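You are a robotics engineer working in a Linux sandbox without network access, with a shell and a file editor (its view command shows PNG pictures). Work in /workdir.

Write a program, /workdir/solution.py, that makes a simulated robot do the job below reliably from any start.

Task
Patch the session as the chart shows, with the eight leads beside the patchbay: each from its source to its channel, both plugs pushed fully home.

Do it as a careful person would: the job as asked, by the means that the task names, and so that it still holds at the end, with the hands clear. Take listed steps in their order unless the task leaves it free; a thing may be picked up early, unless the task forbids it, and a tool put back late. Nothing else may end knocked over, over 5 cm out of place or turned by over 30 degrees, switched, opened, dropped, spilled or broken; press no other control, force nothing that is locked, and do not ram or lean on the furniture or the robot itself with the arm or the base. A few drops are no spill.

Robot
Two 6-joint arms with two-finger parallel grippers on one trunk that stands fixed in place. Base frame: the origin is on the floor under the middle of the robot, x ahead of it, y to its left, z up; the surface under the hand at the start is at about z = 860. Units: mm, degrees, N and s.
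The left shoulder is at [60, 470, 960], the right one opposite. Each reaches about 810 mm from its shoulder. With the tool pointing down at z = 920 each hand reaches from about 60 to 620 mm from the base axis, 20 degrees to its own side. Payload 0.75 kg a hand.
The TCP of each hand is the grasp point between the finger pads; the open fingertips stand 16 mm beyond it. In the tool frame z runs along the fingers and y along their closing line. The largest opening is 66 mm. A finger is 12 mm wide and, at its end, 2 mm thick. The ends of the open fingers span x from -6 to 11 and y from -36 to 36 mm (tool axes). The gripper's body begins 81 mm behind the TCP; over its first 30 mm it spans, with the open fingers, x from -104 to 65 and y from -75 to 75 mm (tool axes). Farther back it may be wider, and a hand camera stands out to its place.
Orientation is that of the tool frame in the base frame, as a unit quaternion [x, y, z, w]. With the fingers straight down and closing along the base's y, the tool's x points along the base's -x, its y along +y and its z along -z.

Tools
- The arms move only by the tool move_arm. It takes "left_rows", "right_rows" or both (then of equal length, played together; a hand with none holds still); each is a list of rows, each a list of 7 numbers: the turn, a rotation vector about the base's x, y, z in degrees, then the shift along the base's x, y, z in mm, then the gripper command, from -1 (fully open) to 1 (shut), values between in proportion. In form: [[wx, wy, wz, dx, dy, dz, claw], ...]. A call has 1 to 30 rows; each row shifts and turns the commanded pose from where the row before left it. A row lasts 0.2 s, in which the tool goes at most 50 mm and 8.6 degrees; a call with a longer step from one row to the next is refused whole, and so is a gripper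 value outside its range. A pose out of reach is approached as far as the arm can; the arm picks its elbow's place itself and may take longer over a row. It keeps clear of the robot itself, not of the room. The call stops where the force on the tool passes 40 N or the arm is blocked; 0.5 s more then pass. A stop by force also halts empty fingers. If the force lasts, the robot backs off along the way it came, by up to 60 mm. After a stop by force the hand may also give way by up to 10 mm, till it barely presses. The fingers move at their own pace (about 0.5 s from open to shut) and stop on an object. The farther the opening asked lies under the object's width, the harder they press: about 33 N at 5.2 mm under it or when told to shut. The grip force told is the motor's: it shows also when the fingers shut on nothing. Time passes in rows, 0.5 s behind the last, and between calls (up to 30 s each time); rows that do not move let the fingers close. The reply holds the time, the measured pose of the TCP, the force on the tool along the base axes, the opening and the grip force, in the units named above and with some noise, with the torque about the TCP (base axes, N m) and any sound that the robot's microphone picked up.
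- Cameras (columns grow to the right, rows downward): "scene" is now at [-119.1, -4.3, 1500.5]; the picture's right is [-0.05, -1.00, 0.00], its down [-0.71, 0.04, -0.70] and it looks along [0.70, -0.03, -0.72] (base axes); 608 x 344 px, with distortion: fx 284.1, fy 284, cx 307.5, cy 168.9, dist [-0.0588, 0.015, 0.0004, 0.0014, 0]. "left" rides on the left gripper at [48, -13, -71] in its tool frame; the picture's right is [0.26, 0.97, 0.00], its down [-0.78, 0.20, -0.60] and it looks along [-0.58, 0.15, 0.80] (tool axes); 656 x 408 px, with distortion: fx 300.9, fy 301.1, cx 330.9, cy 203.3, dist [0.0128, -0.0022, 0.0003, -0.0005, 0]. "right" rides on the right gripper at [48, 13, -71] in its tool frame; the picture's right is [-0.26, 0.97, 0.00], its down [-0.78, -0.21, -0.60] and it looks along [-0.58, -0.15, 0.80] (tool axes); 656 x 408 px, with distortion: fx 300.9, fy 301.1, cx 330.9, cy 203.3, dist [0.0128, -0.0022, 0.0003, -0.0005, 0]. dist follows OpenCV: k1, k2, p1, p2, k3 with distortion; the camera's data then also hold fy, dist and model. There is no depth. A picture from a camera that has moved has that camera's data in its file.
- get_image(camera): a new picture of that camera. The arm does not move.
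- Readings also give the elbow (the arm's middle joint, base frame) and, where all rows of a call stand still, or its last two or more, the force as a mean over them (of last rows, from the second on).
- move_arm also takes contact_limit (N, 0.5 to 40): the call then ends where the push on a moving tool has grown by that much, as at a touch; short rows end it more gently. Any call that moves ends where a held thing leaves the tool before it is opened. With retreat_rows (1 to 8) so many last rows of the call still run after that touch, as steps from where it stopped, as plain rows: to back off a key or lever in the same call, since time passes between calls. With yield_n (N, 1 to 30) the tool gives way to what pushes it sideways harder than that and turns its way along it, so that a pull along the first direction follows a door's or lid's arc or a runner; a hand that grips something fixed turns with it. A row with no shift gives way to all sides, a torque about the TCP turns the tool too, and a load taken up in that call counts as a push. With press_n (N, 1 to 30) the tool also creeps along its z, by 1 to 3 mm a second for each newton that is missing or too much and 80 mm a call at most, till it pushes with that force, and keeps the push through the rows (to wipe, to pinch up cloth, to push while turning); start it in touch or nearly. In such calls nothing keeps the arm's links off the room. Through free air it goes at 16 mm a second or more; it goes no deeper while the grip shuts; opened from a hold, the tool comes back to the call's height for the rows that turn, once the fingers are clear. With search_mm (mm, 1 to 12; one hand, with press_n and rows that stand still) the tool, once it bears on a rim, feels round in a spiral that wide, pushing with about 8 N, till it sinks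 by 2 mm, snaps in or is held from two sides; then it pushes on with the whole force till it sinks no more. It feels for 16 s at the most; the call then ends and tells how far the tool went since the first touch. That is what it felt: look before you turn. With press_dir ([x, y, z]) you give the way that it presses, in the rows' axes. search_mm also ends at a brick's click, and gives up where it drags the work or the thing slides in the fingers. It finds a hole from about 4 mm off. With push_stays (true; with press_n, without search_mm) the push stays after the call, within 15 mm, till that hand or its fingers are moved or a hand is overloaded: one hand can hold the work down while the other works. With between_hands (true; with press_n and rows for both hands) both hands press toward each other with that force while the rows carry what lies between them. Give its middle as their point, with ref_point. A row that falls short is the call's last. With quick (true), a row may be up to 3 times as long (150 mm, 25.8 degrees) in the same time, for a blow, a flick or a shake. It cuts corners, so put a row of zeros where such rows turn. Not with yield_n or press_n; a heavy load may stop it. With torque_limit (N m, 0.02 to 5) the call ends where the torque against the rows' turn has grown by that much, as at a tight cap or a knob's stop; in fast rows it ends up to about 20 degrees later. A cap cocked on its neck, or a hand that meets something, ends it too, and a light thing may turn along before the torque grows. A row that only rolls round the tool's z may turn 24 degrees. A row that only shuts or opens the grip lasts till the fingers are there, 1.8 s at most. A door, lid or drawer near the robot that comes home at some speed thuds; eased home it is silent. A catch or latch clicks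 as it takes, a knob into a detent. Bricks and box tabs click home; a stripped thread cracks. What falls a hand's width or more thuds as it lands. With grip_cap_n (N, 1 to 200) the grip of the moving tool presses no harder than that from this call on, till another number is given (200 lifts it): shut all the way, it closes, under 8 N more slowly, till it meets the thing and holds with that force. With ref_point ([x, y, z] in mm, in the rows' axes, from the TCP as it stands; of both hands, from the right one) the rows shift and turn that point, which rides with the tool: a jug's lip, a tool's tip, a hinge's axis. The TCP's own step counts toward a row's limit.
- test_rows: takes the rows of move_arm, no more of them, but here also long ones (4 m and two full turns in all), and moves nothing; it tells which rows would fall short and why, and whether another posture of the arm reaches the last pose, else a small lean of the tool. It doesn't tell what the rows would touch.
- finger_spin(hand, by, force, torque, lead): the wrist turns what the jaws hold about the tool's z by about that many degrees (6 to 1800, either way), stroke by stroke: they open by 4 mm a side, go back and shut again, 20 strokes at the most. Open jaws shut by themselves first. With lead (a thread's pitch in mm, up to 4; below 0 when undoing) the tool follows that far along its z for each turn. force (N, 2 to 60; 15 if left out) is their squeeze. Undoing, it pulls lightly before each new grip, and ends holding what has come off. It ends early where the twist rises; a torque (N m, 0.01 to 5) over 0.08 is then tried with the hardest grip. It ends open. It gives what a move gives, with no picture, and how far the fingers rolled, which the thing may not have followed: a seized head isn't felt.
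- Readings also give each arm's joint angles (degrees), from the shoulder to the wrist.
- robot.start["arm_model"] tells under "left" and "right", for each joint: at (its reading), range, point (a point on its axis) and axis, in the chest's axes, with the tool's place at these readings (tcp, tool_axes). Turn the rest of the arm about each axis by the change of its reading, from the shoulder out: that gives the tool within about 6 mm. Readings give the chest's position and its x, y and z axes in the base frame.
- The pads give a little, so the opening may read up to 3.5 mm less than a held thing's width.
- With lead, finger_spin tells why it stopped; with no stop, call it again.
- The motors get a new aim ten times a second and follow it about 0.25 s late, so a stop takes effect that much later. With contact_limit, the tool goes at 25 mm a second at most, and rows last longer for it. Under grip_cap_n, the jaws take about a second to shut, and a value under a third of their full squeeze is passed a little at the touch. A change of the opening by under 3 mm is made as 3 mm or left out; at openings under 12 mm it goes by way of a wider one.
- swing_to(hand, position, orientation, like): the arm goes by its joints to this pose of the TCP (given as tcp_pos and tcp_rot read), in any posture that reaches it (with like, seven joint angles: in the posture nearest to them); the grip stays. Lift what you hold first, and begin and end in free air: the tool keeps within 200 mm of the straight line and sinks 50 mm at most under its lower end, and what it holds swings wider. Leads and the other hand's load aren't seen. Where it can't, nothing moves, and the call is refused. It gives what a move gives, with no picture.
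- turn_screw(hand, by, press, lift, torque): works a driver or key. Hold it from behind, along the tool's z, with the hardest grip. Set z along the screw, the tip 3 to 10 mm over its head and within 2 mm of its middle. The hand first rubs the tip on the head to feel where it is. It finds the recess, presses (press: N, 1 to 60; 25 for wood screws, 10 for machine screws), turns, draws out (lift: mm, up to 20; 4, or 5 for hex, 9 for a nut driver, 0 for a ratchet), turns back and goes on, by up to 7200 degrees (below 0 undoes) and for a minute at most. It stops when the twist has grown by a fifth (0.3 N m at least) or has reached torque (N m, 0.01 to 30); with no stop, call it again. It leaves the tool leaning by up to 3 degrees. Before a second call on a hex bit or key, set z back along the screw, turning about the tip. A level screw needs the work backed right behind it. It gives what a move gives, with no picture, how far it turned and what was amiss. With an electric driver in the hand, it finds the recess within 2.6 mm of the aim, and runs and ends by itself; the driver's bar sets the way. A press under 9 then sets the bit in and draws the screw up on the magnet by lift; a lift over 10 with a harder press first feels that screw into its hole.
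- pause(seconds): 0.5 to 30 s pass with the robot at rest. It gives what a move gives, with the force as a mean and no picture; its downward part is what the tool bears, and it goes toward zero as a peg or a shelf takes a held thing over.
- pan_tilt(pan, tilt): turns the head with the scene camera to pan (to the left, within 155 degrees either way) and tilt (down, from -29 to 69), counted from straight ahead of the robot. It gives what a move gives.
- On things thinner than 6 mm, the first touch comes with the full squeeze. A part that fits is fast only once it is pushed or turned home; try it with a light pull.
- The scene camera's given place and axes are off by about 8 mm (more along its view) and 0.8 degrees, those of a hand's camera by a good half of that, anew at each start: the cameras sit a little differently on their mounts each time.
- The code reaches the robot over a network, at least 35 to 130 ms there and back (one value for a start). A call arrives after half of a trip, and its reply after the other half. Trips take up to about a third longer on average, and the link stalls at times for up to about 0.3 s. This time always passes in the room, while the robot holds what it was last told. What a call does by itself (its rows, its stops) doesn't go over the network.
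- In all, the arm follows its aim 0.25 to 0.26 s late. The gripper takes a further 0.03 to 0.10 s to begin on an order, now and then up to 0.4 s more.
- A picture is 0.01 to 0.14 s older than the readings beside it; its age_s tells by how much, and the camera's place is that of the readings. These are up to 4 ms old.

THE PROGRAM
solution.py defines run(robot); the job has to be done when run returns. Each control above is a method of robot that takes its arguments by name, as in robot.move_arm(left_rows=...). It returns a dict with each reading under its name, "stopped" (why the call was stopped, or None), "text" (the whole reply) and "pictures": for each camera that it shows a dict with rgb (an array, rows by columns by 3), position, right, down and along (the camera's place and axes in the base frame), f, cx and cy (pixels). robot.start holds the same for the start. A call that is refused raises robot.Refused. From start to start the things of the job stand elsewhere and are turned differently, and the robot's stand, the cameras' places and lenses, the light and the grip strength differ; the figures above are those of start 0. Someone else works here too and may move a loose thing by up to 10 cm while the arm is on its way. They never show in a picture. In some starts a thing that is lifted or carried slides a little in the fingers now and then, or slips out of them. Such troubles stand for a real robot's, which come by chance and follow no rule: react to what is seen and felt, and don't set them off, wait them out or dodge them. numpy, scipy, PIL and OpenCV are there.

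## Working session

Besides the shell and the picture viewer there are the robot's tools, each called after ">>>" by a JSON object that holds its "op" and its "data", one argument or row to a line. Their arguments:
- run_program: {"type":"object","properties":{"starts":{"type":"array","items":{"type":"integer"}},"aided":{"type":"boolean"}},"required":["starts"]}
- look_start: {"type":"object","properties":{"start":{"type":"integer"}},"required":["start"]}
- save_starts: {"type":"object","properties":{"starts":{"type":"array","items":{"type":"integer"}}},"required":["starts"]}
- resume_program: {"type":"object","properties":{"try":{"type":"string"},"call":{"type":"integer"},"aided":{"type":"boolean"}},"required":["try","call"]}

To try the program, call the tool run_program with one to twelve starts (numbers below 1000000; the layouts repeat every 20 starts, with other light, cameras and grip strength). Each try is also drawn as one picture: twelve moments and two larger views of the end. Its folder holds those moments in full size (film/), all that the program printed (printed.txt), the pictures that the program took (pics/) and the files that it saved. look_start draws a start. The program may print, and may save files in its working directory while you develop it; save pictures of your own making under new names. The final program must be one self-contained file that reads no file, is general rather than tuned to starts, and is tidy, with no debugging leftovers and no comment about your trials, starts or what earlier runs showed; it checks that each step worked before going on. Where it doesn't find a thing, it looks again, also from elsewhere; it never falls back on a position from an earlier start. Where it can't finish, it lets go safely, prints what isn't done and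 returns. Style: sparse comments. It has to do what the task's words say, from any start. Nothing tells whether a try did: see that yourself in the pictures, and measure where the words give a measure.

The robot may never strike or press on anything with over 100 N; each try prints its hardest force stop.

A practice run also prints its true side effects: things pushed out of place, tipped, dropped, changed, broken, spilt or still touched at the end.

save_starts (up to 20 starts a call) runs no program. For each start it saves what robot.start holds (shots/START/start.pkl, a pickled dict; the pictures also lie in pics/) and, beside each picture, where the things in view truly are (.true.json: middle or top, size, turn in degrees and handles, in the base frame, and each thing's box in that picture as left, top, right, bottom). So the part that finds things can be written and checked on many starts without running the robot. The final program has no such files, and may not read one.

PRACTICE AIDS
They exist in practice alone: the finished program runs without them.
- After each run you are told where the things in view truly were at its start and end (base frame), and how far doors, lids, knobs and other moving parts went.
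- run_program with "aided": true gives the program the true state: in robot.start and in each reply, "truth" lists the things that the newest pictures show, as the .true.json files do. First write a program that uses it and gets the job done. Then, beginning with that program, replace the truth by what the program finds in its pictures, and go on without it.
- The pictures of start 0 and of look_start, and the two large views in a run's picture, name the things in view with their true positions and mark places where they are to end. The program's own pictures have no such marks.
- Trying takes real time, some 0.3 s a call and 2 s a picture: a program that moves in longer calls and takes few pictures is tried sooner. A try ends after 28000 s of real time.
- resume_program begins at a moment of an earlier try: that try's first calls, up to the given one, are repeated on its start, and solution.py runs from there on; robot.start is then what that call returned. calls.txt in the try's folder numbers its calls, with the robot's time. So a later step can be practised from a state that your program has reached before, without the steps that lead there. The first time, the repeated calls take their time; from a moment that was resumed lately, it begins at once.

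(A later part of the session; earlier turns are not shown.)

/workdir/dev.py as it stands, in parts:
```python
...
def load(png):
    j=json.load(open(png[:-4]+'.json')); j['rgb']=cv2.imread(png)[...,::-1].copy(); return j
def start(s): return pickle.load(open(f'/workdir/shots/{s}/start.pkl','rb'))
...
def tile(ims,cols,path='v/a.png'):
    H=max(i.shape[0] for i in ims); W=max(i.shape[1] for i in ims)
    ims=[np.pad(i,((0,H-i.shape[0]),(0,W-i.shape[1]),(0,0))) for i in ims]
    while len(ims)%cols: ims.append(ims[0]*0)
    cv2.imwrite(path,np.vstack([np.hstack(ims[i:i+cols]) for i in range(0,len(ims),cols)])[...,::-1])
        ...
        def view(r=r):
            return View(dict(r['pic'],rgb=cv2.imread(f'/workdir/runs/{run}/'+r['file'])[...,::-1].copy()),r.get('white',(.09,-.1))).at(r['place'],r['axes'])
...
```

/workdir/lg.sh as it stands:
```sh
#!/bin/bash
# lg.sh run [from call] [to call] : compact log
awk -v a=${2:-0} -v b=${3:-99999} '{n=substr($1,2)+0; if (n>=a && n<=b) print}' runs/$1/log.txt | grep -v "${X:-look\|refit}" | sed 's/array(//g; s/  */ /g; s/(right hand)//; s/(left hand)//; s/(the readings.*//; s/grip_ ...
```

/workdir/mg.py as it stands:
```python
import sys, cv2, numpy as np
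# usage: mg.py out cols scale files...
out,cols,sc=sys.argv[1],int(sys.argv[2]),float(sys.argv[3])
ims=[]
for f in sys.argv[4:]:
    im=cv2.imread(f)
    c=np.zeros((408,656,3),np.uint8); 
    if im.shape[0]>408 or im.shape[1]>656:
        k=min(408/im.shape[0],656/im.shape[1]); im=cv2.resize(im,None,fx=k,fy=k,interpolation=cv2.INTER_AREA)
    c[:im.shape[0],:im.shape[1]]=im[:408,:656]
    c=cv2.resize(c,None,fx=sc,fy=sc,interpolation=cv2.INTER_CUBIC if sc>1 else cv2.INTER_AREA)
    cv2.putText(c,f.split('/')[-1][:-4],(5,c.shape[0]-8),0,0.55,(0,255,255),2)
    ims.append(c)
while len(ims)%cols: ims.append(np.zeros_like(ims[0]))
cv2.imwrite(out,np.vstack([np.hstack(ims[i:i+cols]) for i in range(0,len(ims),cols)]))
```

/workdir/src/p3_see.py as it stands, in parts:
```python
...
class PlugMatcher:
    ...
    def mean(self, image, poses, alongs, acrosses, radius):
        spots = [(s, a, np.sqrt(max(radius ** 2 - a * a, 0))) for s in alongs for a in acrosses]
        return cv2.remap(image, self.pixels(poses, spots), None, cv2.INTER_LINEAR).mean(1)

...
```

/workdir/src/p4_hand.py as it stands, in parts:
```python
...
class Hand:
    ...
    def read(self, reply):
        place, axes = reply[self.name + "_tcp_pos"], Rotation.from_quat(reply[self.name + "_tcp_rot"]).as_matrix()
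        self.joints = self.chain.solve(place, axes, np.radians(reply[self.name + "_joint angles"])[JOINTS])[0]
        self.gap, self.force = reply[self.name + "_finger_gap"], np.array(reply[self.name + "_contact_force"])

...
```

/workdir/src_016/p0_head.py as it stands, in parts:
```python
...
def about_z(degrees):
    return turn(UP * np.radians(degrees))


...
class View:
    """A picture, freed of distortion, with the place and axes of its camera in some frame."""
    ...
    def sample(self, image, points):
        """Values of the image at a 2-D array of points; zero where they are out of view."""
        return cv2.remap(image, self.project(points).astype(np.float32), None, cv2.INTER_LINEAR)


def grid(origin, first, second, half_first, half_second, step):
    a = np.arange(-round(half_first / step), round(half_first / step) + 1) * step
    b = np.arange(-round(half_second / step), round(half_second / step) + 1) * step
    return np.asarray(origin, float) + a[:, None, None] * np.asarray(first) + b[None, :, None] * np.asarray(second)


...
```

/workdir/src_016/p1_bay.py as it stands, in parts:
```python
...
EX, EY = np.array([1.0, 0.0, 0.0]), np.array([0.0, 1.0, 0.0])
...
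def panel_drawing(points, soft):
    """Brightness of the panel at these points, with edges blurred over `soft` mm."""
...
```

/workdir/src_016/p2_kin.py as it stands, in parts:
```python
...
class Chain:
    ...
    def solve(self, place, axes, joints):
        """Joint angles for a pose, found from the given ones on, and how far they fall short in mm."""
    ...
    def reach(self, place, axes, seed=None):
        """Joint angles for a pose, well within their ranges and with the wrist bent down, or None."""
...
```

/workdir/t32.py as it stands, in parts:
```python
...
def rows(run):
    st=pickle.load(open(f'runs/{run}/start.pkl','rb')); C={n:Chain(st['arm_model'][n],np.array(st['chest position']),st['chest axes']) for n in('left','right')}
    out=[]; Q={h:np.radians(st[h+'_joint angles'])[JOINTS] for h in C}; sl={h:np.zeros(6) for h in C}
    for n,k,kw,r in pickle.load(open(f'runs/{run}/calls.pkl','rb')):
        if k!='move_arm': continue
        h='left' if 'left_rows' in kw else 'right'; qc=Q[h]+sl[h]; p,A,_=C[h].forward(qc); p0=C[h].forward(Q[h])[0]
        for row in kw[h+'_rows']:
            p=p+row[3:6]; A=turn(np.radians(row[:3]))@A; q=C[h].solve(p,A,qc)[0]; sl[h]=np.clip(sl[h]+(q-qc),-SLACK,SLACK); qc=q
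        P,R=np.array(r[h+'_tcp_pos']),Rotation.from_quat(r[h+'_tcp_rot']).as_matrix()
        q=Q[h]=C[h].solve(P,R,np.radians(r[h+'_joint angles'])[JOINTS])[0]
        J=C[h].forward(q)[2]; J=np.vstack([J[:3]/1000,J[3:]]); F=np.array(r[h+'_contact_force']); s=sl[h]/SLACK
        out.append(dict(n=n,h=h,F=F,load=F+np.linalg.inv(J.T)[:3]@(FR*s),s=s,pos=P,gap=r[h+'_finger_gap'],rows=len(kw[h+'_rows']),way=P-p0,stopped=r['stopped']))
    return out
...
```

```bash
cd /workdir; sed -i "s/out.append(dict(n=n,h=h,F=F,/out.append(dict(n=n,h=h,G=np.linalg.inv(J.T)[:3]*FR,F=F,/" t32.py; cat > t38.py <<'E'
src=open('t32.py').read().split("if __name__")[0]; exec(src)
def tug(r,k=0.6):
    G=r['G']; return np.linalg.solve(np.eye(3)+k*k*G@G.T/64,r['load'])
for run in sys.argv[1:]:
    R=rows(run); free=[r for r in R if np.linalg.norm(r['way'])>25 and r['pos'][2]>935]
    for name,S in(('empty',[r for r in free if r['gap']>15]),('held',[r for r in free if r['gap']<=15])):
        L=np.linalg.norm([tug(r) for r in S],axis=1); print(run,name,len(S),np.percentile(L,[50,90,97]).round(1),[(r['n'],tug(r).round().astype(int).tolist()) for r in S if np.linalg.norm(tug(r))>5.5][:7])
E
python3 t38.py 017_start21 017_start22 017_start28 017_start33 016_start10 016_start13 016_start2 016_start5 | sed 's/  */ /g' | cut -c1-260
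```

```text
017_start21 empty 64 [1.5 2.6 2.8] []
017_start21 held 28 [ 1.8 12.9 17.9] [(109, [0, -6, -10]), (111, [2, 13, -11]), (113, [4, 15, -10]), (118, [2, 10, -15])]
017_start22 empty 106 [1.4 2.1 2.3] [(94, [2, -4, 6]), (637, [-3, -5, -1])]
017_start22 held 56 [1.6 3.3 4.3] [(76, [0, -6, -1])]
017_start28 empty 110 [2. 3.8 6.2] [(321, [5, 2, 3]), (325, [3, 5, 2]), (461, [-7, 3, -7]), (739, [-4, -3, -6]), (823, [4, 6, 3])]
017_start28 held 77 [2.8 3.9 4.5] [(36, [-5, -8, -4])]
017_start33 empty 102 [1.4 2.4 3.9] [(50, [-8, 8, -5]), (54, [5, -8, 5])]
017_start33 held 80 [1.8 2.8 3.5] []
016_start10 empty 154 [2. 4.2 6.1] [(203, [6, -2, 1]), (600, [1, -1, 6]), (602, [-1, 2, -6]), (603, [2, -5, -4]), (636, [-5, 5, -3]), (823, [2, 5, 0]), (1013, [-9, 10, 0])]
016_start10 held 66 [2. 4.1 5.7] [(36, [-3, -4, -3]), (85, [3, -5, -3]), (105, [4, -2, -3])]
016_start13 empty 100 [1.7 3.9 8.8] [(79, [2, -4, -4]), (81, [5, 0, -7]), (82, [-5, 12, -5]), (258, [-3, 12, -4]), (306, [-3, 13, -11]), (358, [2, -2, 6]), (367, [4, -6, -2])]
016_start13 held 27 [2.8 6.6 9.2] [(34, [-3, 4, -3]), (113, [-4, -4, -3]), (245, [-2, 4, -5]), (247, [-3, 10, -1]), (422, [-2, 7, -5])]
016_start2 empty 64 [1.8 3.1 5.7] [(145, [2, 4, 3]), (178, [-3, -3, 4]), (206, [-3, -7, -4])]
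016_start2 held 12 [ 2.5 8.7 11.2] [(101, [1, -9, -1]), (166, [-3, -10, -5])]
016_start5 empty 156 [1.7 4. 6.6] [(465, [-2, 9, -2]), (466, [6, -3, -7]), (472, [4, -1, -15]), (475, [3, -2, -12]), (630, [4, 5, 0]), (825, [4, 6, 1])]
016_start5 held 70 [2.2 3.4 4.1] []
```

```bash
cd /workdir; sed -i 's/k=0.6/k=1.3/' t38.py; python3 t38.py 017_start21 017_start22 017_start28 017_start33 016_start10 016_start13 016_start2 016_start5 | sed 's/  */ /g' | cut -c1-230; cat > t39.py <<'E'
import re,glob
for run in sorted(glob.glob('runs/01[67]_*')):
    L=open(run+'/log.txt').read().split('\n'); out=[]
    for i,l in enumerate(L):
        if 'pushed' in l and 'True' in l:
            m=re.search(r"\) \[([^\]]*)\] \[[^\]]*\] q ([\d.]+)(?: .*?, ([\d.]+)\],)?",L[i-1])
            if m: out.append(f"{float(m.group(1).split()[2])+0.8:.1f}/{m.group(2)[1:]}/{int(float(m.group(3))-916) if m.group(3) else '?'}")
    print(run[5:],' '.join(out))
E
python3 t39.py
```

```text
017_start21 empty 64 [1.1 2. 2.3] []
017_start21 held 28 [ 1.4 11. 13.9] [(109, [-1, -5, -9]), (111, [5, 9, -9]), (113, [7, 10, -8]), (118, [5, 5, -12])]
017_start22 empty 106 [1.1 1.8 1.9] [(94, [1, -2, 5])]
017_start22 held 56 [1.4 2.5 3.3] []
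017_start28 empty 110 [1.4 2.6 3.1] [(461, [-3, 2, -5])]
017_start28 held 77 [1.8 3.3 3.9] []
017_start33 empty 102 [1.1 1.8 2.3] []
017_start33 held 80 [1.5 2.4 2.8] []
016_start10 empty 154 [1.5 3.1 4.7] [(1013, [-5, 5, 2]), (1043, [2, -7, 2])]
016_start10 held 66 [1.6 3.3 4.2] []
016_start13 empty 100 [1.3 3. 4.9] [(81, [5, 0, -6]), (82, [-1, 5, -2]), (306, [1, 7, -9])]
016_start13 held 27 [2.2 3.6 3.7] []
016_start2 empty 64 [1.2 2.5 2.8] []
016_start2 held 12 [2. 5.3 6.2] [(101, [0, -6, -1])]
016_start5 empty 156 [1.3 2.6 3.9] [(466, [5, -1, -6]), (472, [4, 0, -14]), (475, [2, -2, -11])]
016_start5 held 70 [1.7 2.8 3.3] []
016_start10 
016_start13 
016_start2 
016_start5 
017_start21 0.8/.33/2 0.4/.41/5 0.2/.39/7
017_start22 -0.2/.36/0 0.0/.22/0 -1.3/.35/0 -0.3/.39/0 0.3/.39/1 0.6/.41/0 -0.6/.41/0 1.1/.37/2 -0.5/.44/0
017_start28 -0.9/.29/0 -0.7/.36/0 -0.2/.09/0 0.1/.39/0 -0.4/.33/0 0.0/.4/0 0.0/.41/0 -0.2/.42/0 -0.4/.41/0 -0.3/.41/? -0.9/.34/? -0.3/.18/?
017_start33 0.3/.39/0 0.2/.34/0 -0.6/.44/0 -0.5/.39/0 0.0/.4/0 0.1/.36/0 -0.8/.32/? -0.3/.48/? -0.5/.49/0 -0.1/.22/0 -0.4/.47/? -0.6/.46/? -0.4/.45/? 28.1/.02/1 4.9/.05/0
```

```bash
cd /workdir; grep -n "CAUGHT\|SNAG\|held back" runs/01[4-7]_*/log.txt | cut -c1-100; X="look\|refit\|tight" W=170 ./lg.sh 016_start5 463 477; X="look\|refit\|tight" W=170 ./lg.sh 017_start21 312 341 | cut -c1-150
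```

```text
runs/016_start10/log.txt:1001:[597 684] SNAG 0
runs/016_start10/log.txt:1005:[600 689] SNAG 45
runs/016_start10/log.txt:1264:[750 861] SNAG 0
runs/016_start10/log.txt:1691:[1010 1160] SNAG 0
runs/016_start10/log.txt:1695:[1013 1166] SNAG 45
runs/016_start10/log.txt:1696:[1013 1166] SNAG -45
runs/016_start10/log.txt:1724:[1030 1193] SNAG 0
runs/016_start10/log.txt:1725:[1030 1193] SNAG 45
runs/016_start10/log.txt:1740:[1040 1208] SNAG 0
runs/016_start10/log.txt:1741:[1040 1208] SNAG 45
runs/016_start10/log.txt:1745:[1043 1213] SNAG -45
runs/016_start10/log.txt:1746:[1043 1213] SNAG 60
runs/016_start13/log.txt:415:[259 321] SNAG 0
runs/016_start13/log.txt:493:[304 374] SNAG 0
runs/016_start13/log.txt:497:[307 380] SNAG 45
runs/016_start13/log.txt:498:[307 380] SNAG -45
runs/016_start13/log.txt:573:[358 462] SNAG 0
runs/016_start13/log.txt:574:[358 462] SNAG 45
runs/016_start13/log.txt:578:[361 467] SNAG -45
runs/016_start13/log.txt:579:[361 467] SNAG 60
runs/016_start13/log.txt:764:[484 668] SNAG 0
runs/016_start2/log.txt:280:[178 243] SNAG 0
runs/016_start2/log.txt:284:[181 248] SNAG 45
runs/016_start5/log.txt:155:[94 132] SNAG 0
runs/016_start5/log.txt:159:[97 136] SNAG 45
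runs/016_start5/log.txt:287:[173 234] SNAG 0
runs/016_start5/log.txt:769:[465 570] SNAG 0
runs/016_start5/log.txt:773:[468 575] SNAG 45
runs/016_start5/log.txt:774:[468 575] SNAG -45
runs/016_start5/log.txt:777:[470 581] SNAG 60
runs/016_start5/log.txt:778:[470 581] SNAG -60
[463 565] mv l 1 [361.3 -77.6 950.1] F [-0.5 1.7 -1.5] gap 23.7 0.2 
[464 566] mv l 2 [346.7 -66.5 975.6] F [ 9.4 -17.8 0.9] gap 23.7 0.0 
[465 570] mv l 7 {contact_limit: 7} [ 337.9 -40.7 1019.5] F [ 0.9 2.4 -0.8] gap 23.7 0.0 stopped in row 7 : the force on the tool changed by as much as was asked; the com
[465 570] SNAG 0
[466 572] mv l 11 [ 314. -100.8 978.9] F [ 13.8 -14.8 -5.3] gap 23.0 0.1 
[467 573] mv l 2 [314.9 -95.8 987.2] F [ 14.3 -10.1 -12.4] gap 22.1 0.0 
[468 575] mv l 8 {contact_limit: 7} [320.4 -92. 989. ] F [ 2. -1.6 1.2] gap 23.5 0.1 stopped in row 2 : the force on the tool changed by as much as was asked; the command
[468 575] SNAG 45
[468 575] SNAG -45
[469 579] mv l 19 [ 311.1 -104. 989.2] F [ 16.8 -14.2 -8.6] gap 22.5 0.2 
[470 581] mv l 2 [ 312.7 -101.3 990.1] F [ 1.9 -0.8 0.8] gap 23.7 0.1 stopped in row 2 : the force on the tool passed its limit at 40 N 
[470 581] SNAG 60
[470 581] SNAG -60
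[471 581] standing purple (C, 4) [ 0.1 -2. 11.8] [0.4 2.8] q 0.36 None
[471 581] == point purple {s1: re0, c3: re0, c7: or0, s5: or0, s3: ye0, c5: ye0, c1: pu14, c4: pu12}
[472 582] mv l 3 [ 327.8 -75.3 1020.1] F [ 2.5 1.4 -19.4] gap 21.9 0.0 
[473 583] mv l 11 [ 325.6 -55.9 1013.5] F [-8.4 9.4 -1.3] gap 23.7 0.1 stopped in row 3 : the force on the tool passed its limit at 40 N 
[473 583] TROUBLE the arm was stopped
[474 583] bay [ 409.9 -119.4 910. ] 0.0 0.62 0.61
[474 583] == point purple {s1: re0, c3: re0, c7: or0, s5: or0, s3: ye0, c5: ye0, c1: pu14, c4: pu12}
[475 585] mv l 2 [ 339.7 -37.5 1032.6] F [ 0.7 -0.4 -16.7] gap 22.5 0.0 
[476 587] mv l 10 [ 335.4 246.9 1110.1] F [ 8.3 -7.5 5.9] gap 23.7 0.0 
[477 590] mv r 10 [335. -95.6 989.1] F [-0.8 0.8 4.5] gap 27.8 0.2 
[312 428] mv l 3 [ 248.5 139.7 1058.7] F [-0.4 0. -5.9] gap 23.7 0.1 
[313 430] mv l 9 [ 255.5 428.1 1122.6] F [ 2.1 -1.5 3.3] gap 65.5 0.1 
[314 432] mv r 6 [ 255.3 -411.6 1104.4] F [-3.3 -3.2 -5.9] gap 65.9 0.0 
[315 432] bay [154.4 -84.8 910. ] 4.0 0.5
[317 435] mv l 7 [ 103.8 220.7 1044.3] F [-2.6 5.5 -4.2] gap 65.5 0.0 
[318 435] mount [ 5.4 -0. -2. ]
[319 438] mv l 14 [ 125.9 75.8 1042.8] F [-0.6 11.6 -4.5] gap 65.5 0.0 
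[321 462] mv l 3 [ 122.1 47.2 1080.5] F [-2.3 13.7 -7.1] gap 65.5 0.1 
[323 490] mv l 6 [ 118.3 110.9 1063. ] F [ 1.7 -10.9 3.8] gap 65.5 0.1 
[324 490] == point yellow {s1: re0, c3: re0, s5: or0, c7: or0}
[325 513] mv l 13 [ 128.3 370. 1022.6] F [ 3.6 -3.4 2.1] gap 65.5 0.0 
[327 514] mv l 2 [ 74. 388.3 1012.6] F [ 5.9 -2. 3.4] gap 65.5 0.1 
[329 516] mv l 4 [ 227.5 397. 1012.4] F [-6. 1.6 -2.8] gap 65.5 0.1 
[331 518] mv l 5 [ 84.5 271. 1017.3] F [-0.5 5.4 -3.7] gap 65.5 0.0 
[332 518] plugs yellow [([112., 188., -43.]), -179, 0, 0.51)]
[332 518] TROUBLE no plug of the lead can be gripped
[333 518] bay [154.4 -84.8 910. ] 4.0 0.5 0.52
[333 518] == point yellow {s1: re0, c3: re0, s5: or0, c7: or0}
[334 524] mv l 22 [ 232. 113. 1015.3] F [ 0.3 -0.3 4.2] gap 65.5 0.1 
[335 524] plugs yellow [([ 63., 194., -7.]), 116, -57, 0.48), ([117., 200., -38.]), -177, 4, 0.47)]
[335 524] grasp 7.36 10.38 30 [55. 21.6]
[336 529] mv l 18 [188.2 141.9 956.1] F [ 2.1 -1.1 3.4] gap 65.5 0.0 
[337 529] plugs yellow [([119., 197., -43.]), -179, 0, 0.52)]
[337 529] TROUBLE a plug cant be gripped where it lies
[338 531] mv l 2 [184.3 148.2 994.6] F [ 0.6 -1. -5.7] gap 65.5 0.0 
[339 531] bay [154.4 -84.9 910. ] 4.0 0.5 0.52
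[339 531] == point yellow {s1: re0, c3: re0, s5: or0, c7: or0}
[339 531] grasp 8.55 10.38 30 [55. 21.6]
[340 533] mv l 2 [187.4 137.4 954. ] F [-0.1 -0.7 3.8] gap 65.5 0.0 
[341 533] plugs yellow [([119., 196., -43.]), -178, 0, 0.53)]
[341 533] TROUBLE a plug cant be gripped where it lies
[341 533] Traceback (most recent call last):
[341 533] real 3163.99
```

```bash
cd /workdir; python3 mg.py v/a.png 3 1.0 runs/017_start21/im/0315_s.png runs/017_start21/im/0115_s.png runs/017_start21/im/0126_s.png; grep -h "] bay" runs/01[67]_*/log.txt | awk '{print $(NF-1)}' | sort -n | awk '{a[NR]=$1} END {print NR,a[1],a[int(NR*.05)],a[int(NR*.25)],a[int(NR*.5)],a[NR]}'; ls runs/01[4-7]_*/im/*_s.png | wc -l; python3 -c "
import pickle
C=pickle.load(open('runs/017_start21/calls.pkl','rb'))
print([ (c[0],c[3].keys()) for c in C if c[0]==315])"
```

```text
163 -12.0 -2.0 0.6 0.69 12.0
180
[(315, dict_keys(['stopped', 'taken', 'truth']))]
```

View /workdir/v/a.png

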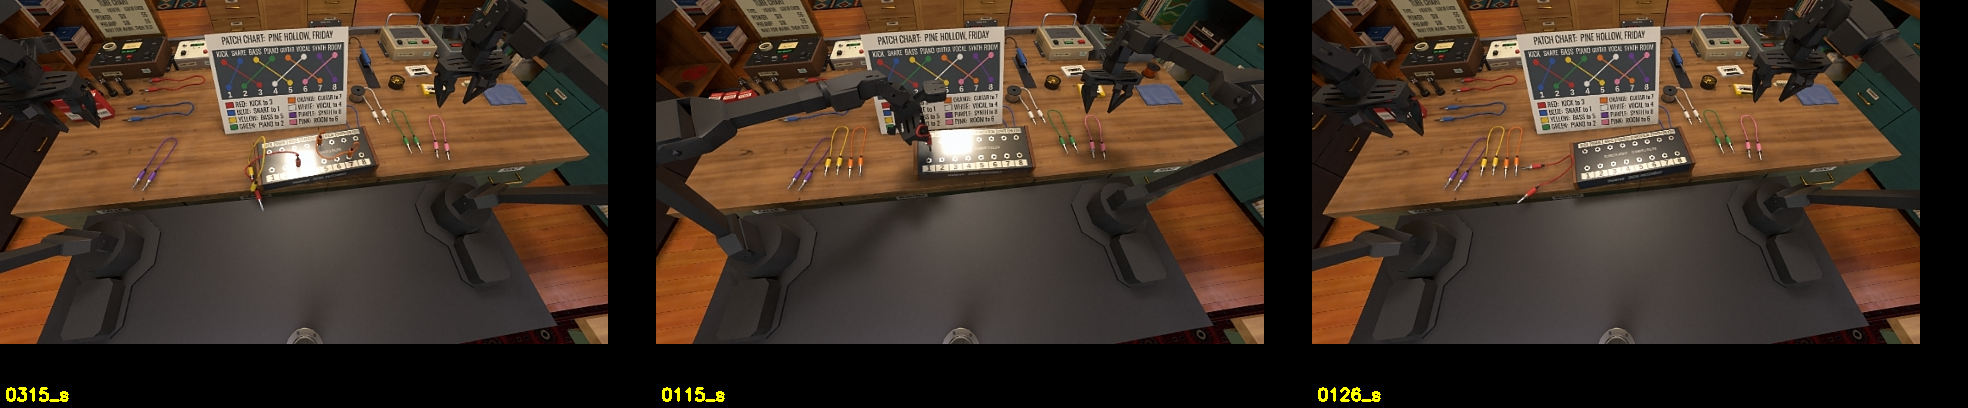

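```bash
cd /workdir; cat > t40.py <<'E'
exec(open('dev.py').read())
from multiprocessing import Pool
old=find_bay
def detail(image,s):
    return np.float32(image - cv2.GaussianBlur(image, (0, 0), s))
def new(view, middle=(380.0, 0.0, 910.0), yaws=range(-20, 21, 2), reach=(231, 375),mode=0):
    step=3.0; drawing = panel_drawing(grid([0, 0, 0], EX, EY, 69, 165, step), 6.0); c=[]
    for yaw in yaws:
        axes = about_z(yaw)
        points = grid(middle, axes[:, 0], axes[:, 1], 69 + reach[0], 165 + reach[1], step)
        im=view.sample(view.rgb.min(2).astype(np.float32), points)
        if mode==0: score=cv2.matchTemplate(im, drawing, cv2.TM_CCOEFF_NORMED)
        else:
            H,W=drawing.shape; parts=[]
            for r in (slice(0,23),slice(24,47)):
                for cc in (np.array_split(np.arange(W),mode)):
                    s=cv2.matchTemplate(im,drawing[r,cc[0]:cc[-1]+1],cv2.TM_CCOEFF_NORMED); parts.append(s[r.start:r.start+im.shape[0]-H+1,cc[0]:cc[0]+im.shape[1]-W+1])
            score=np.mean(np.clip(parts,0,1)**P,0)
        for i,j in np.argwhere((score==cv2.dilate(score,np.ones((9,9))))&(score>.15)):
            c.append((float(score[i,j]),middle+axes[:,:2]@((np.array([i,j])-(np.array(score.shape)-1)/2)*step),yaw))
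    c.sort(key=lambda t:-t[0]); b=c[0]; sec=next(t for t in c if np.linalg.norm(t[1]-b[1])>60)
    return b,sec
P=1
def one(f):
    run=f.split('/')[1]
    if f.startswith('runs'):
        pic=dict(pickle.load(open(f'runs/{run}/start.pkl','rb'))['pictures']['scene'],rgb=cv2.imread(f)[...,::-1].copy())
    else: pic=pickle.load(open(f,'rb'))['pictures']['scene']
    v=View(pic); return f,[new(v,mode=m) for m in (0,2,4)]
if __name__=='__main__':
    cv2.setNumThreads(1)
    files=sorted(glob.glob('runs/01[5-7]_*/im/*_s.png'))+sorted(glob.glob('shots/*/start.pkl'))
    R=Pool(4).map(one,files)
    for m in range(3):
        b=np.array([r[m][0][0] for f,r in R]); s=np.array([r[m][1][0] for f,r in R]); print(m,len(R),np.percentile(b,[0,5,25,50]),np.percentile(s,[50,95,100]),np.percentile(b-s,[0,5,25,50]))
    for f,r in R:
        if max(np.linalg.norm(x[0][1]-r[0][0][1]) for x in r)>8 or min(x[0][0]-x[1][0] for x in r)<.06: print(f[5:],[(x[0][1][:2].round().tolist(),round(x[0][0],2),round(x[1][0],2)) for x in r])
E
nproc; time python3 t40.py | cut -c1-200 | head -40
```

```text
2
0 196 [0.47 0.5  0.64 0.72] [0.58 0.65 0.68] [0.01 0.03 0.08 0.15]
1 196 [0.46 0.56 0.65 0.75] [0.61 0.68 0.69] [0.   0.02 0.08 0.14]
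2 196 [0.46 0.58 0.67 0.75] [0.59 0.64 0.69] [0.   0.02 0.1  0.18]
016_start10/im/0467_s.png [([376.0, 24.0], 0.63, 0.59), ([376.0, 24.0], 0.62, 0.62), ([376.0, 24.0], 0.64, 0.62)]
016_start10/im/0605_s.png [([382.0, 15.0], 0.67, 0.63), ([382.0, 15.0], 0.71, 0.63), ([382.0, 15.0], 0.74, 0.63)]
016_start10/im/0633_s.png [([382.0, 15.0], 0.68, 0.63), ([382.0, 15.0], 0.72, 0.63), ([382.0, 15.0], 0.74, 0.63)]
016_start10/im/0731_s.png [([379.0, 15.0], 0.65, 0.59), ([379.0, 15.0], 0.64, 0.61), ([379.0, 15.0], 0.65, 0.62)]
016_start10/im/0789_s.png [([382.0, 15.0], 0.69, 0.56), ([382.0, 15.0], 0.69, 0.63), ([382.0, 15.0], 0.71, 0.6)]
016_start10/im/0792_s.png [([382.0, 15.0], 0.68, 0.61), ([382.0, 15.0], 0.68, 0.63), ([382.0, 15.0], 0.71, 0.59)]
016_start10/im/0961_s.png [([383.0, 0.0], 0.64, 0.63), ([383.0, 0.0], 0.65, 0.63), ([383.0, 0.0], 0.66, 0.63)]
016_start10/im/0974_s.png [([380.0, -3.0], 0.65, 0.63), ([383.0, 0.0], 0.66, 0.64), ([383.0, 0.0], 0.67, 0.64)]
016_start10/im/0990_s.png [([380.0, -3.0], 0.61, 0.55), ([380.0, -3.0], 0.62, 0.55), ([380.0, -3.0], 0.64, 0.57)]
016_start10/im/0993_s.png [([380.0, -3.0], 0.59, 0.55), ([380.0, -3.0], 0.59, 0.55), ([380.0, -3.0], 0.61, 0.58)]
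016_start10/im/0996_s.png [([380.0, -3.0], 0.6, 0.55), ([380.0, -3.0], 0.6, 0.55), ([380.0, -3.0], 0.62, 0.57)]
016_start10/im/0999_s.png [([379.0, 15.0], 0.59, 0.55), ([380.0, 0.0], 0.59, 0.54), ([380.0, -3.0], 0.61, 0.57)]
016_start10/im/1002_s.png [([379.0, 15.0], 0.6, 0.56), ([380.0, -3.0], 0.6, 0.55), ([380.0, -3.0], 0.62, 0.57)]
016_start10/im/1005_s.png [([379.0, 15.0], 0.59, 0.55), ([382.0, 15.0], 0.58, 0.56), ([380.0, -3.0], 0.59, 0.58)]
016_start10/im/1034_s.png [([380.0, -3.0], 0.64, 0.63), ([383.0, 0.0], 0.65, 0.63), ([383.0, 0.0], 0.66, 0.64)]
016_start10/im/1047_s.png [([380.0, -3.0], 0.64, 0.62), ([383.0, 0.0], 0.65, 0.63), ([383.0, 0.0], 0.66, 0.63)]
016_start10/im/1056_s.png [([379.0, 15.0], 0.62, 0.6), ([176.0, -94.0], 0.63, 0.61), ([380.0, -3.0], 0.63, 0.63)]
016_start10/im/1069_s.png [([382.0, 15.0], 0.62, 0.6), ([177.0, -109.0], 0.63, 0.62), ([380.0, 0.0], 0.64, 0.64)]
016_start5/im/0474_s.png [([410.0, -120.0], 0.62, 0.56), ([410.0, -120.0], 0.6, 0.56), ([410.0, -120.0], 0.6, 0.51)]
016_start5/im/0647_s.png [([410.0, -117.0], 0.62, 0.55), ([410.0, -117.0], 0.61, 0.56), ([410.0, -117.0], 0.61, 0.52)]
016_start5/im/0961_s.png [([399.0, -122.0], 0.5, 0.45), ([399.0, -122.0], 0.49, 0.47), ([399.0, -105.0], 0.5, 0.48)]
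016_start5/im/1015_s.png [([399.0, -122.0], 0.48, 0.45), ([399.0, -122.0], 0.46, 0.46), ([212.0, -45.0], 0.47, 0.47)]
017_start21/im/0115_s.png [([167.0, -83.0], 0.56, 0.47), ([166.0, -101.0], 0.64, 0.5), ([166.0, -101.0], 0.64, 0.56)]
017_start21/im/0126_s.png [([269.0, -86.0], 0.66, 0.59), ([269.0, -86.0], 0.69, 0.69), ([269.0, -86.0], 0.71, 0.69)]
017_start21/im/0176_s.png [([269.0, -86.0], 0.61, 0.59), ([157.0, -76.0], 0.69, 0.62), ([157.0, -76.0], 0.69, 0.63)]
017_start21/im/0269_s.png [([271.0, -84.0], 0.62, 0.58), ([160.0, -76.0], 0.68, 0.65), ([159.0, -78.0], 0.68, 0.66)]
017_start21/im/0308_s.png [([156.0, -103.0], 0.5, 0.42), ([158.0, -142.0], 0.6, 0.5), ([156.0, -103.0], 0.63, 0.54)]
017_start21/im/0315_s.png [([154.0, -85.0], 0.5, 0.45), ([155.0, -88.0], 0.64, 0.48), ([155.0, -88.0], 0.64, 0.53)]
017_start21/im/0333_s.png [([154.0, -85.0], 0.5, 0.45), ([155.0, -88.0], 0.64, 0.48), ([155.0, -88.0], 0.65, 0.53)]
017_start21/im/0339_s.png [([154.0, -85.0], 0.5, 0.46), ([155.0, -88.0], 0.64, 0.48), ([155.0, -88.0], 0.65, 0.53)]
017_start22/im/0247_s.png [([310.0, 77.0], 0.49, 0.46), ([310.0, 77.0], 0.56, 0.47), ([310.0, 77.0], 0.58, 0.46)]
017_start22/im/0311_s.png [([307.0, 80.0], 0.5, 0.47), ([307.0, 80.0], 0.57, 0.49), ([307.0, 80.0], 0.6, 0.47)]
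017_start22/im/0365_s.png [([192.0, 70.0], 0.48, 0.47), ([307.0, 80.0], 0.53, 0.49), ([307.0, 80.0], 0.55, 0.49)]
017_start22/im/0389_s.png [([189.0, 77.0], 0.48, 0.46), ([302.0, 87.0], 0.53, 0.5), ([302.0, 87.0], 0.56, 0.5)]
017_start22/im/0449_s.png [([302.0, 87.0], 0.56, 0.53), ([302.0, 87.0], 0.63, 0.57), ([302.0, 87.0], 0.63, 0.55)]
017_start22/im/0490_s.png [([189.0, 77.0], 0.47, 0.44), ([182.0, -2.0], 0.47, 0.46), ([183.0, 34.0], 0.46, 0.46)]
017_start22/im/0618_s.png [([291.0, 76.0], 0.59, 0.55), ([291.0, 76.0], 0.65, 0.58), ([293.0, 76.0], 0.66, 0.57)]
real	1m7.640s
user	2m9.713s
sys	0m4.211s
```

```bash
cd /workdir; python3 - <<'E'
s=open('t40.py').read()
a=s.index("        if mode==0:"); b=s.index("        for i,j in np.argwhere")
s=s[:a]+'''        H,W=drawing.shape; n=im.shape[0]-H+1
        halves=[]
        for r in (slice(0,23),slice(24,47)):
            d=drawing[r]; halves.append((cv2.matchTemplate(im,d,cv2.TM_CCOEFF_NORMED)[r.start:r.start+n],(cv2.matchTemplate(im,d-d.mean(),cv2.TM_CCORR)/(d.var()*d.size))[r.start:r.start+n]))
        if mode==0: score=cv2.matchTemplate(im, drawing, cv2.TM_CCOEFF_NORMED)*np.clip(np.minimum(halves[0][1],halves[1][1])/70,0,1)
        elif mode==2: score=np.mean([a*np.clip(b/100,0,1) for a,b in halves],0)
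        else: score=np.sqrt(np.prod([np.clip(a,0,1)*np.clip(b/100,0,1) for a,b in halves],0))
'''+s[b:]
s=s.replace('(score>.15)','(score>.05)').replace("<.06","<.04")
open('t40.py','w').write(s)
E
python3 t40.py | cut -c1-200 | head -24; python3 -c "
import pickle,numpy as np
B=pickle.load(open('bays.pkl','rb')); print(np.array([np.r_[B[k][0][:2],B[k][1]] for k in range(20)]).round().T)"
```

```text
0 196 [0.11 0.25 0.53 0.72] [0.47 0.64 0.68] [0.   0.04 0.15 0.2 ]
1 196 [0.37 0.4  0.51 0.65] [0.43 0.53 0.59] [0.   0.02 0.11 0.23]
2 196 [0.11 0.3  0.48 0.63] [0.39 0.53 0.59] [0.01 0.05 0.15 0.25]
016_start10/im/0768_s.png [([383.0, 0.0], 0.67, 0.45), ([382.0, 15.0], 0.59, 0.4), ([382.0, 15.0], 0.57, 0.38)]
016_start10/im/0858_s.png [([383.0, 0.0], 0.66, 0.49), ([382.0, 15.0], 0.59, 0.41), ([382.0, 15.0], 0.56, 0.42)]
016_start10/im/0961_s.png [([383.0, 0.0], 0.54, 0.38), ([379.0, 15.0], 0.5, 0.4), ([383.0, 0.0], 0.47, 0.33)]
016_start10/im/0990_s.png [([383.0, 0.0], 0.41, 0.28), ([379.0, 15.0], 0.43, 0.39), ([383.0, 0.0], 0.37, 0.27)]
016_start10/im/0993_s.png [([383.0, 0.0], 0.36, 0.25), ([379.0, 15.0], 0.41, 0.39), ([383.0, 0.0], 0.34, 0.25)]
016_start10/im/0996_s.png [([383.0, 0.0], 0.37, 0.27), ([379.0, 15.0], 0.41, 0.39), ([383.0, 0.0], 0.34, 0.26)]
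016_start10/im/0999_s.png [([383.0, 0.0], 0.36, 0.26), ([379.0, 15.0], 0.41, 0.39), ([383.0, 0.0], 0.34, 0.25)]
016_start10/im/1002_s.png [([383.0, 0.0], 0.37, 0.26), ([379.0, 15.0], 0.41, 0.39), ([383.0, 0.0], 0.35, 0.25)]
016_start10/im/1005_s.png [([383.0, 0.0], 0.33, 0.29), ([379.0, 15.0], 0.42, 0.39), ([382.0, 15.0], 0.33, 0.28)]
016_start10/im/1056_s.png [([383.0, 0.0], 0.45, 0.41), ([379.0, 15.0], 0.4, 0.37), ([383.0, 0.0], 0.37, 0.33)]
016_start10/im/1069_s.png [([383.0, 0.0], 0.46, 0.4), ([379.0, 15.0], 0.4, 0.36), ([383.0, 0.0], 0.38, 0.34)]
016_start5/im/0474_s.png [([412.0, -121.0], 0.44, 0.41), ([410.0, -120.0], 0.49, 0.37), ([412.0, -121.0], 0.41, 0.35)]
016_start5/im/0647_s.png [([412.0, -118.0], 0.36, 0.34), ([410.0, -117.0], 0.49, 0.38), ([412.0, -118.0], 0.38, 0.31)]
016_start5/im/0799_s.png [([397.0, -140.0], 0.45, 0.3), ([399.0, -122.0], 0.45, 0.38), ([399.0, -122.0], 0.39, 0.23)]
016_start5/im/0821_s.png [([398.0, -137.0], 0.35, 0.24), ([399.0, -122.0], 0.37, 0.32), ([399.0, -122.0], 0.31, 0.17)]
016_start5/im/0961_s.png [([402.0, -102.0], 0.21, 0.12), ([288.0, -114.0], 0.38, 0.35), ([399.0, -105.0], 0.22, 0.13)]
016_start5/im/0988_s.png [([397.0, -140.0], 0.32, 0.2), ([399.0, -122.0], 0.39, 0.37), ([399.0, -122.0], 0.3, 0.17)]
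016_start5/im/1015_s.png [([402.0, -105.0], 0.16, 0.13), ([288.0, -114.0], 0.38, 0.34), ([400.0, -104.0], 0.18, 0.13)]
017_start21/im/0176_s.png [([272.0, -89.0], 0.55, 0.38), ([269.0, -86.0], 0.51, 0.49), ([272.0, -89.0], 0.47, 0.41)]
017_start21/im/0308_s.png [([158.0, -142.0], 0.2, 0.13), ([156.0, -103.0], 0.4, 0.36), ([158.0, -142.0], 0.31, 0.21)]
017_start21/im/0315_s.png [([154.0, -82.0], 0.24, 0.23), ([154.0, -85.0], 0.43, 0.36), ([157.0, -82.0], 0.36, 0.3)]
[[ 371.  315.  306.  379.  309.  412.  375.  320.  457.  413.  378.  317.
   297.  366.  281.  311.  361.  395.  306.  378.]
 [  38.  -31.   72.   47.   44. -119.  -90. -148.   35.  -88.   24.   64.
   -22. -101.   60.  -37.   18.  -61. -127. -113.]
 [   4.   -4.   -2.   -2.   -2.   -2.    4.   -2.    0.   -6.    2.    0.
    -2.   -2.    4.    0.    0.   -2.   -4.   -4.]]
```

```bash
cd /workdir; cat > t41.py <<'E'
exec(open('dev.py').read())
B=pickle.load(open('bays.pkl','rb')); ims=[]
for k in range(20):
    v=View(start(k)['pictures']['scene']); o,yaw=B[k][:2]; A=about_z(yaw)
    g=grid(o+A@[-70,0,-50],-A[:,0],-A[:,1],160,300,1.7); im=v.sample(v.rgb,g)
    for x in (0,50,100): cv2.line(im,(0,int(im.shape[0]/2+x/1.7)),(25,int(im.shape[0]/2+x/1.7)),(0,255,0))
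    cv2.putText(im,str(k),(2,14),0,.5,(255,255,0),2); ims.append(im[50:])
tile(ims,5)
E
python3 t41.py
```

```text
(no output)
```

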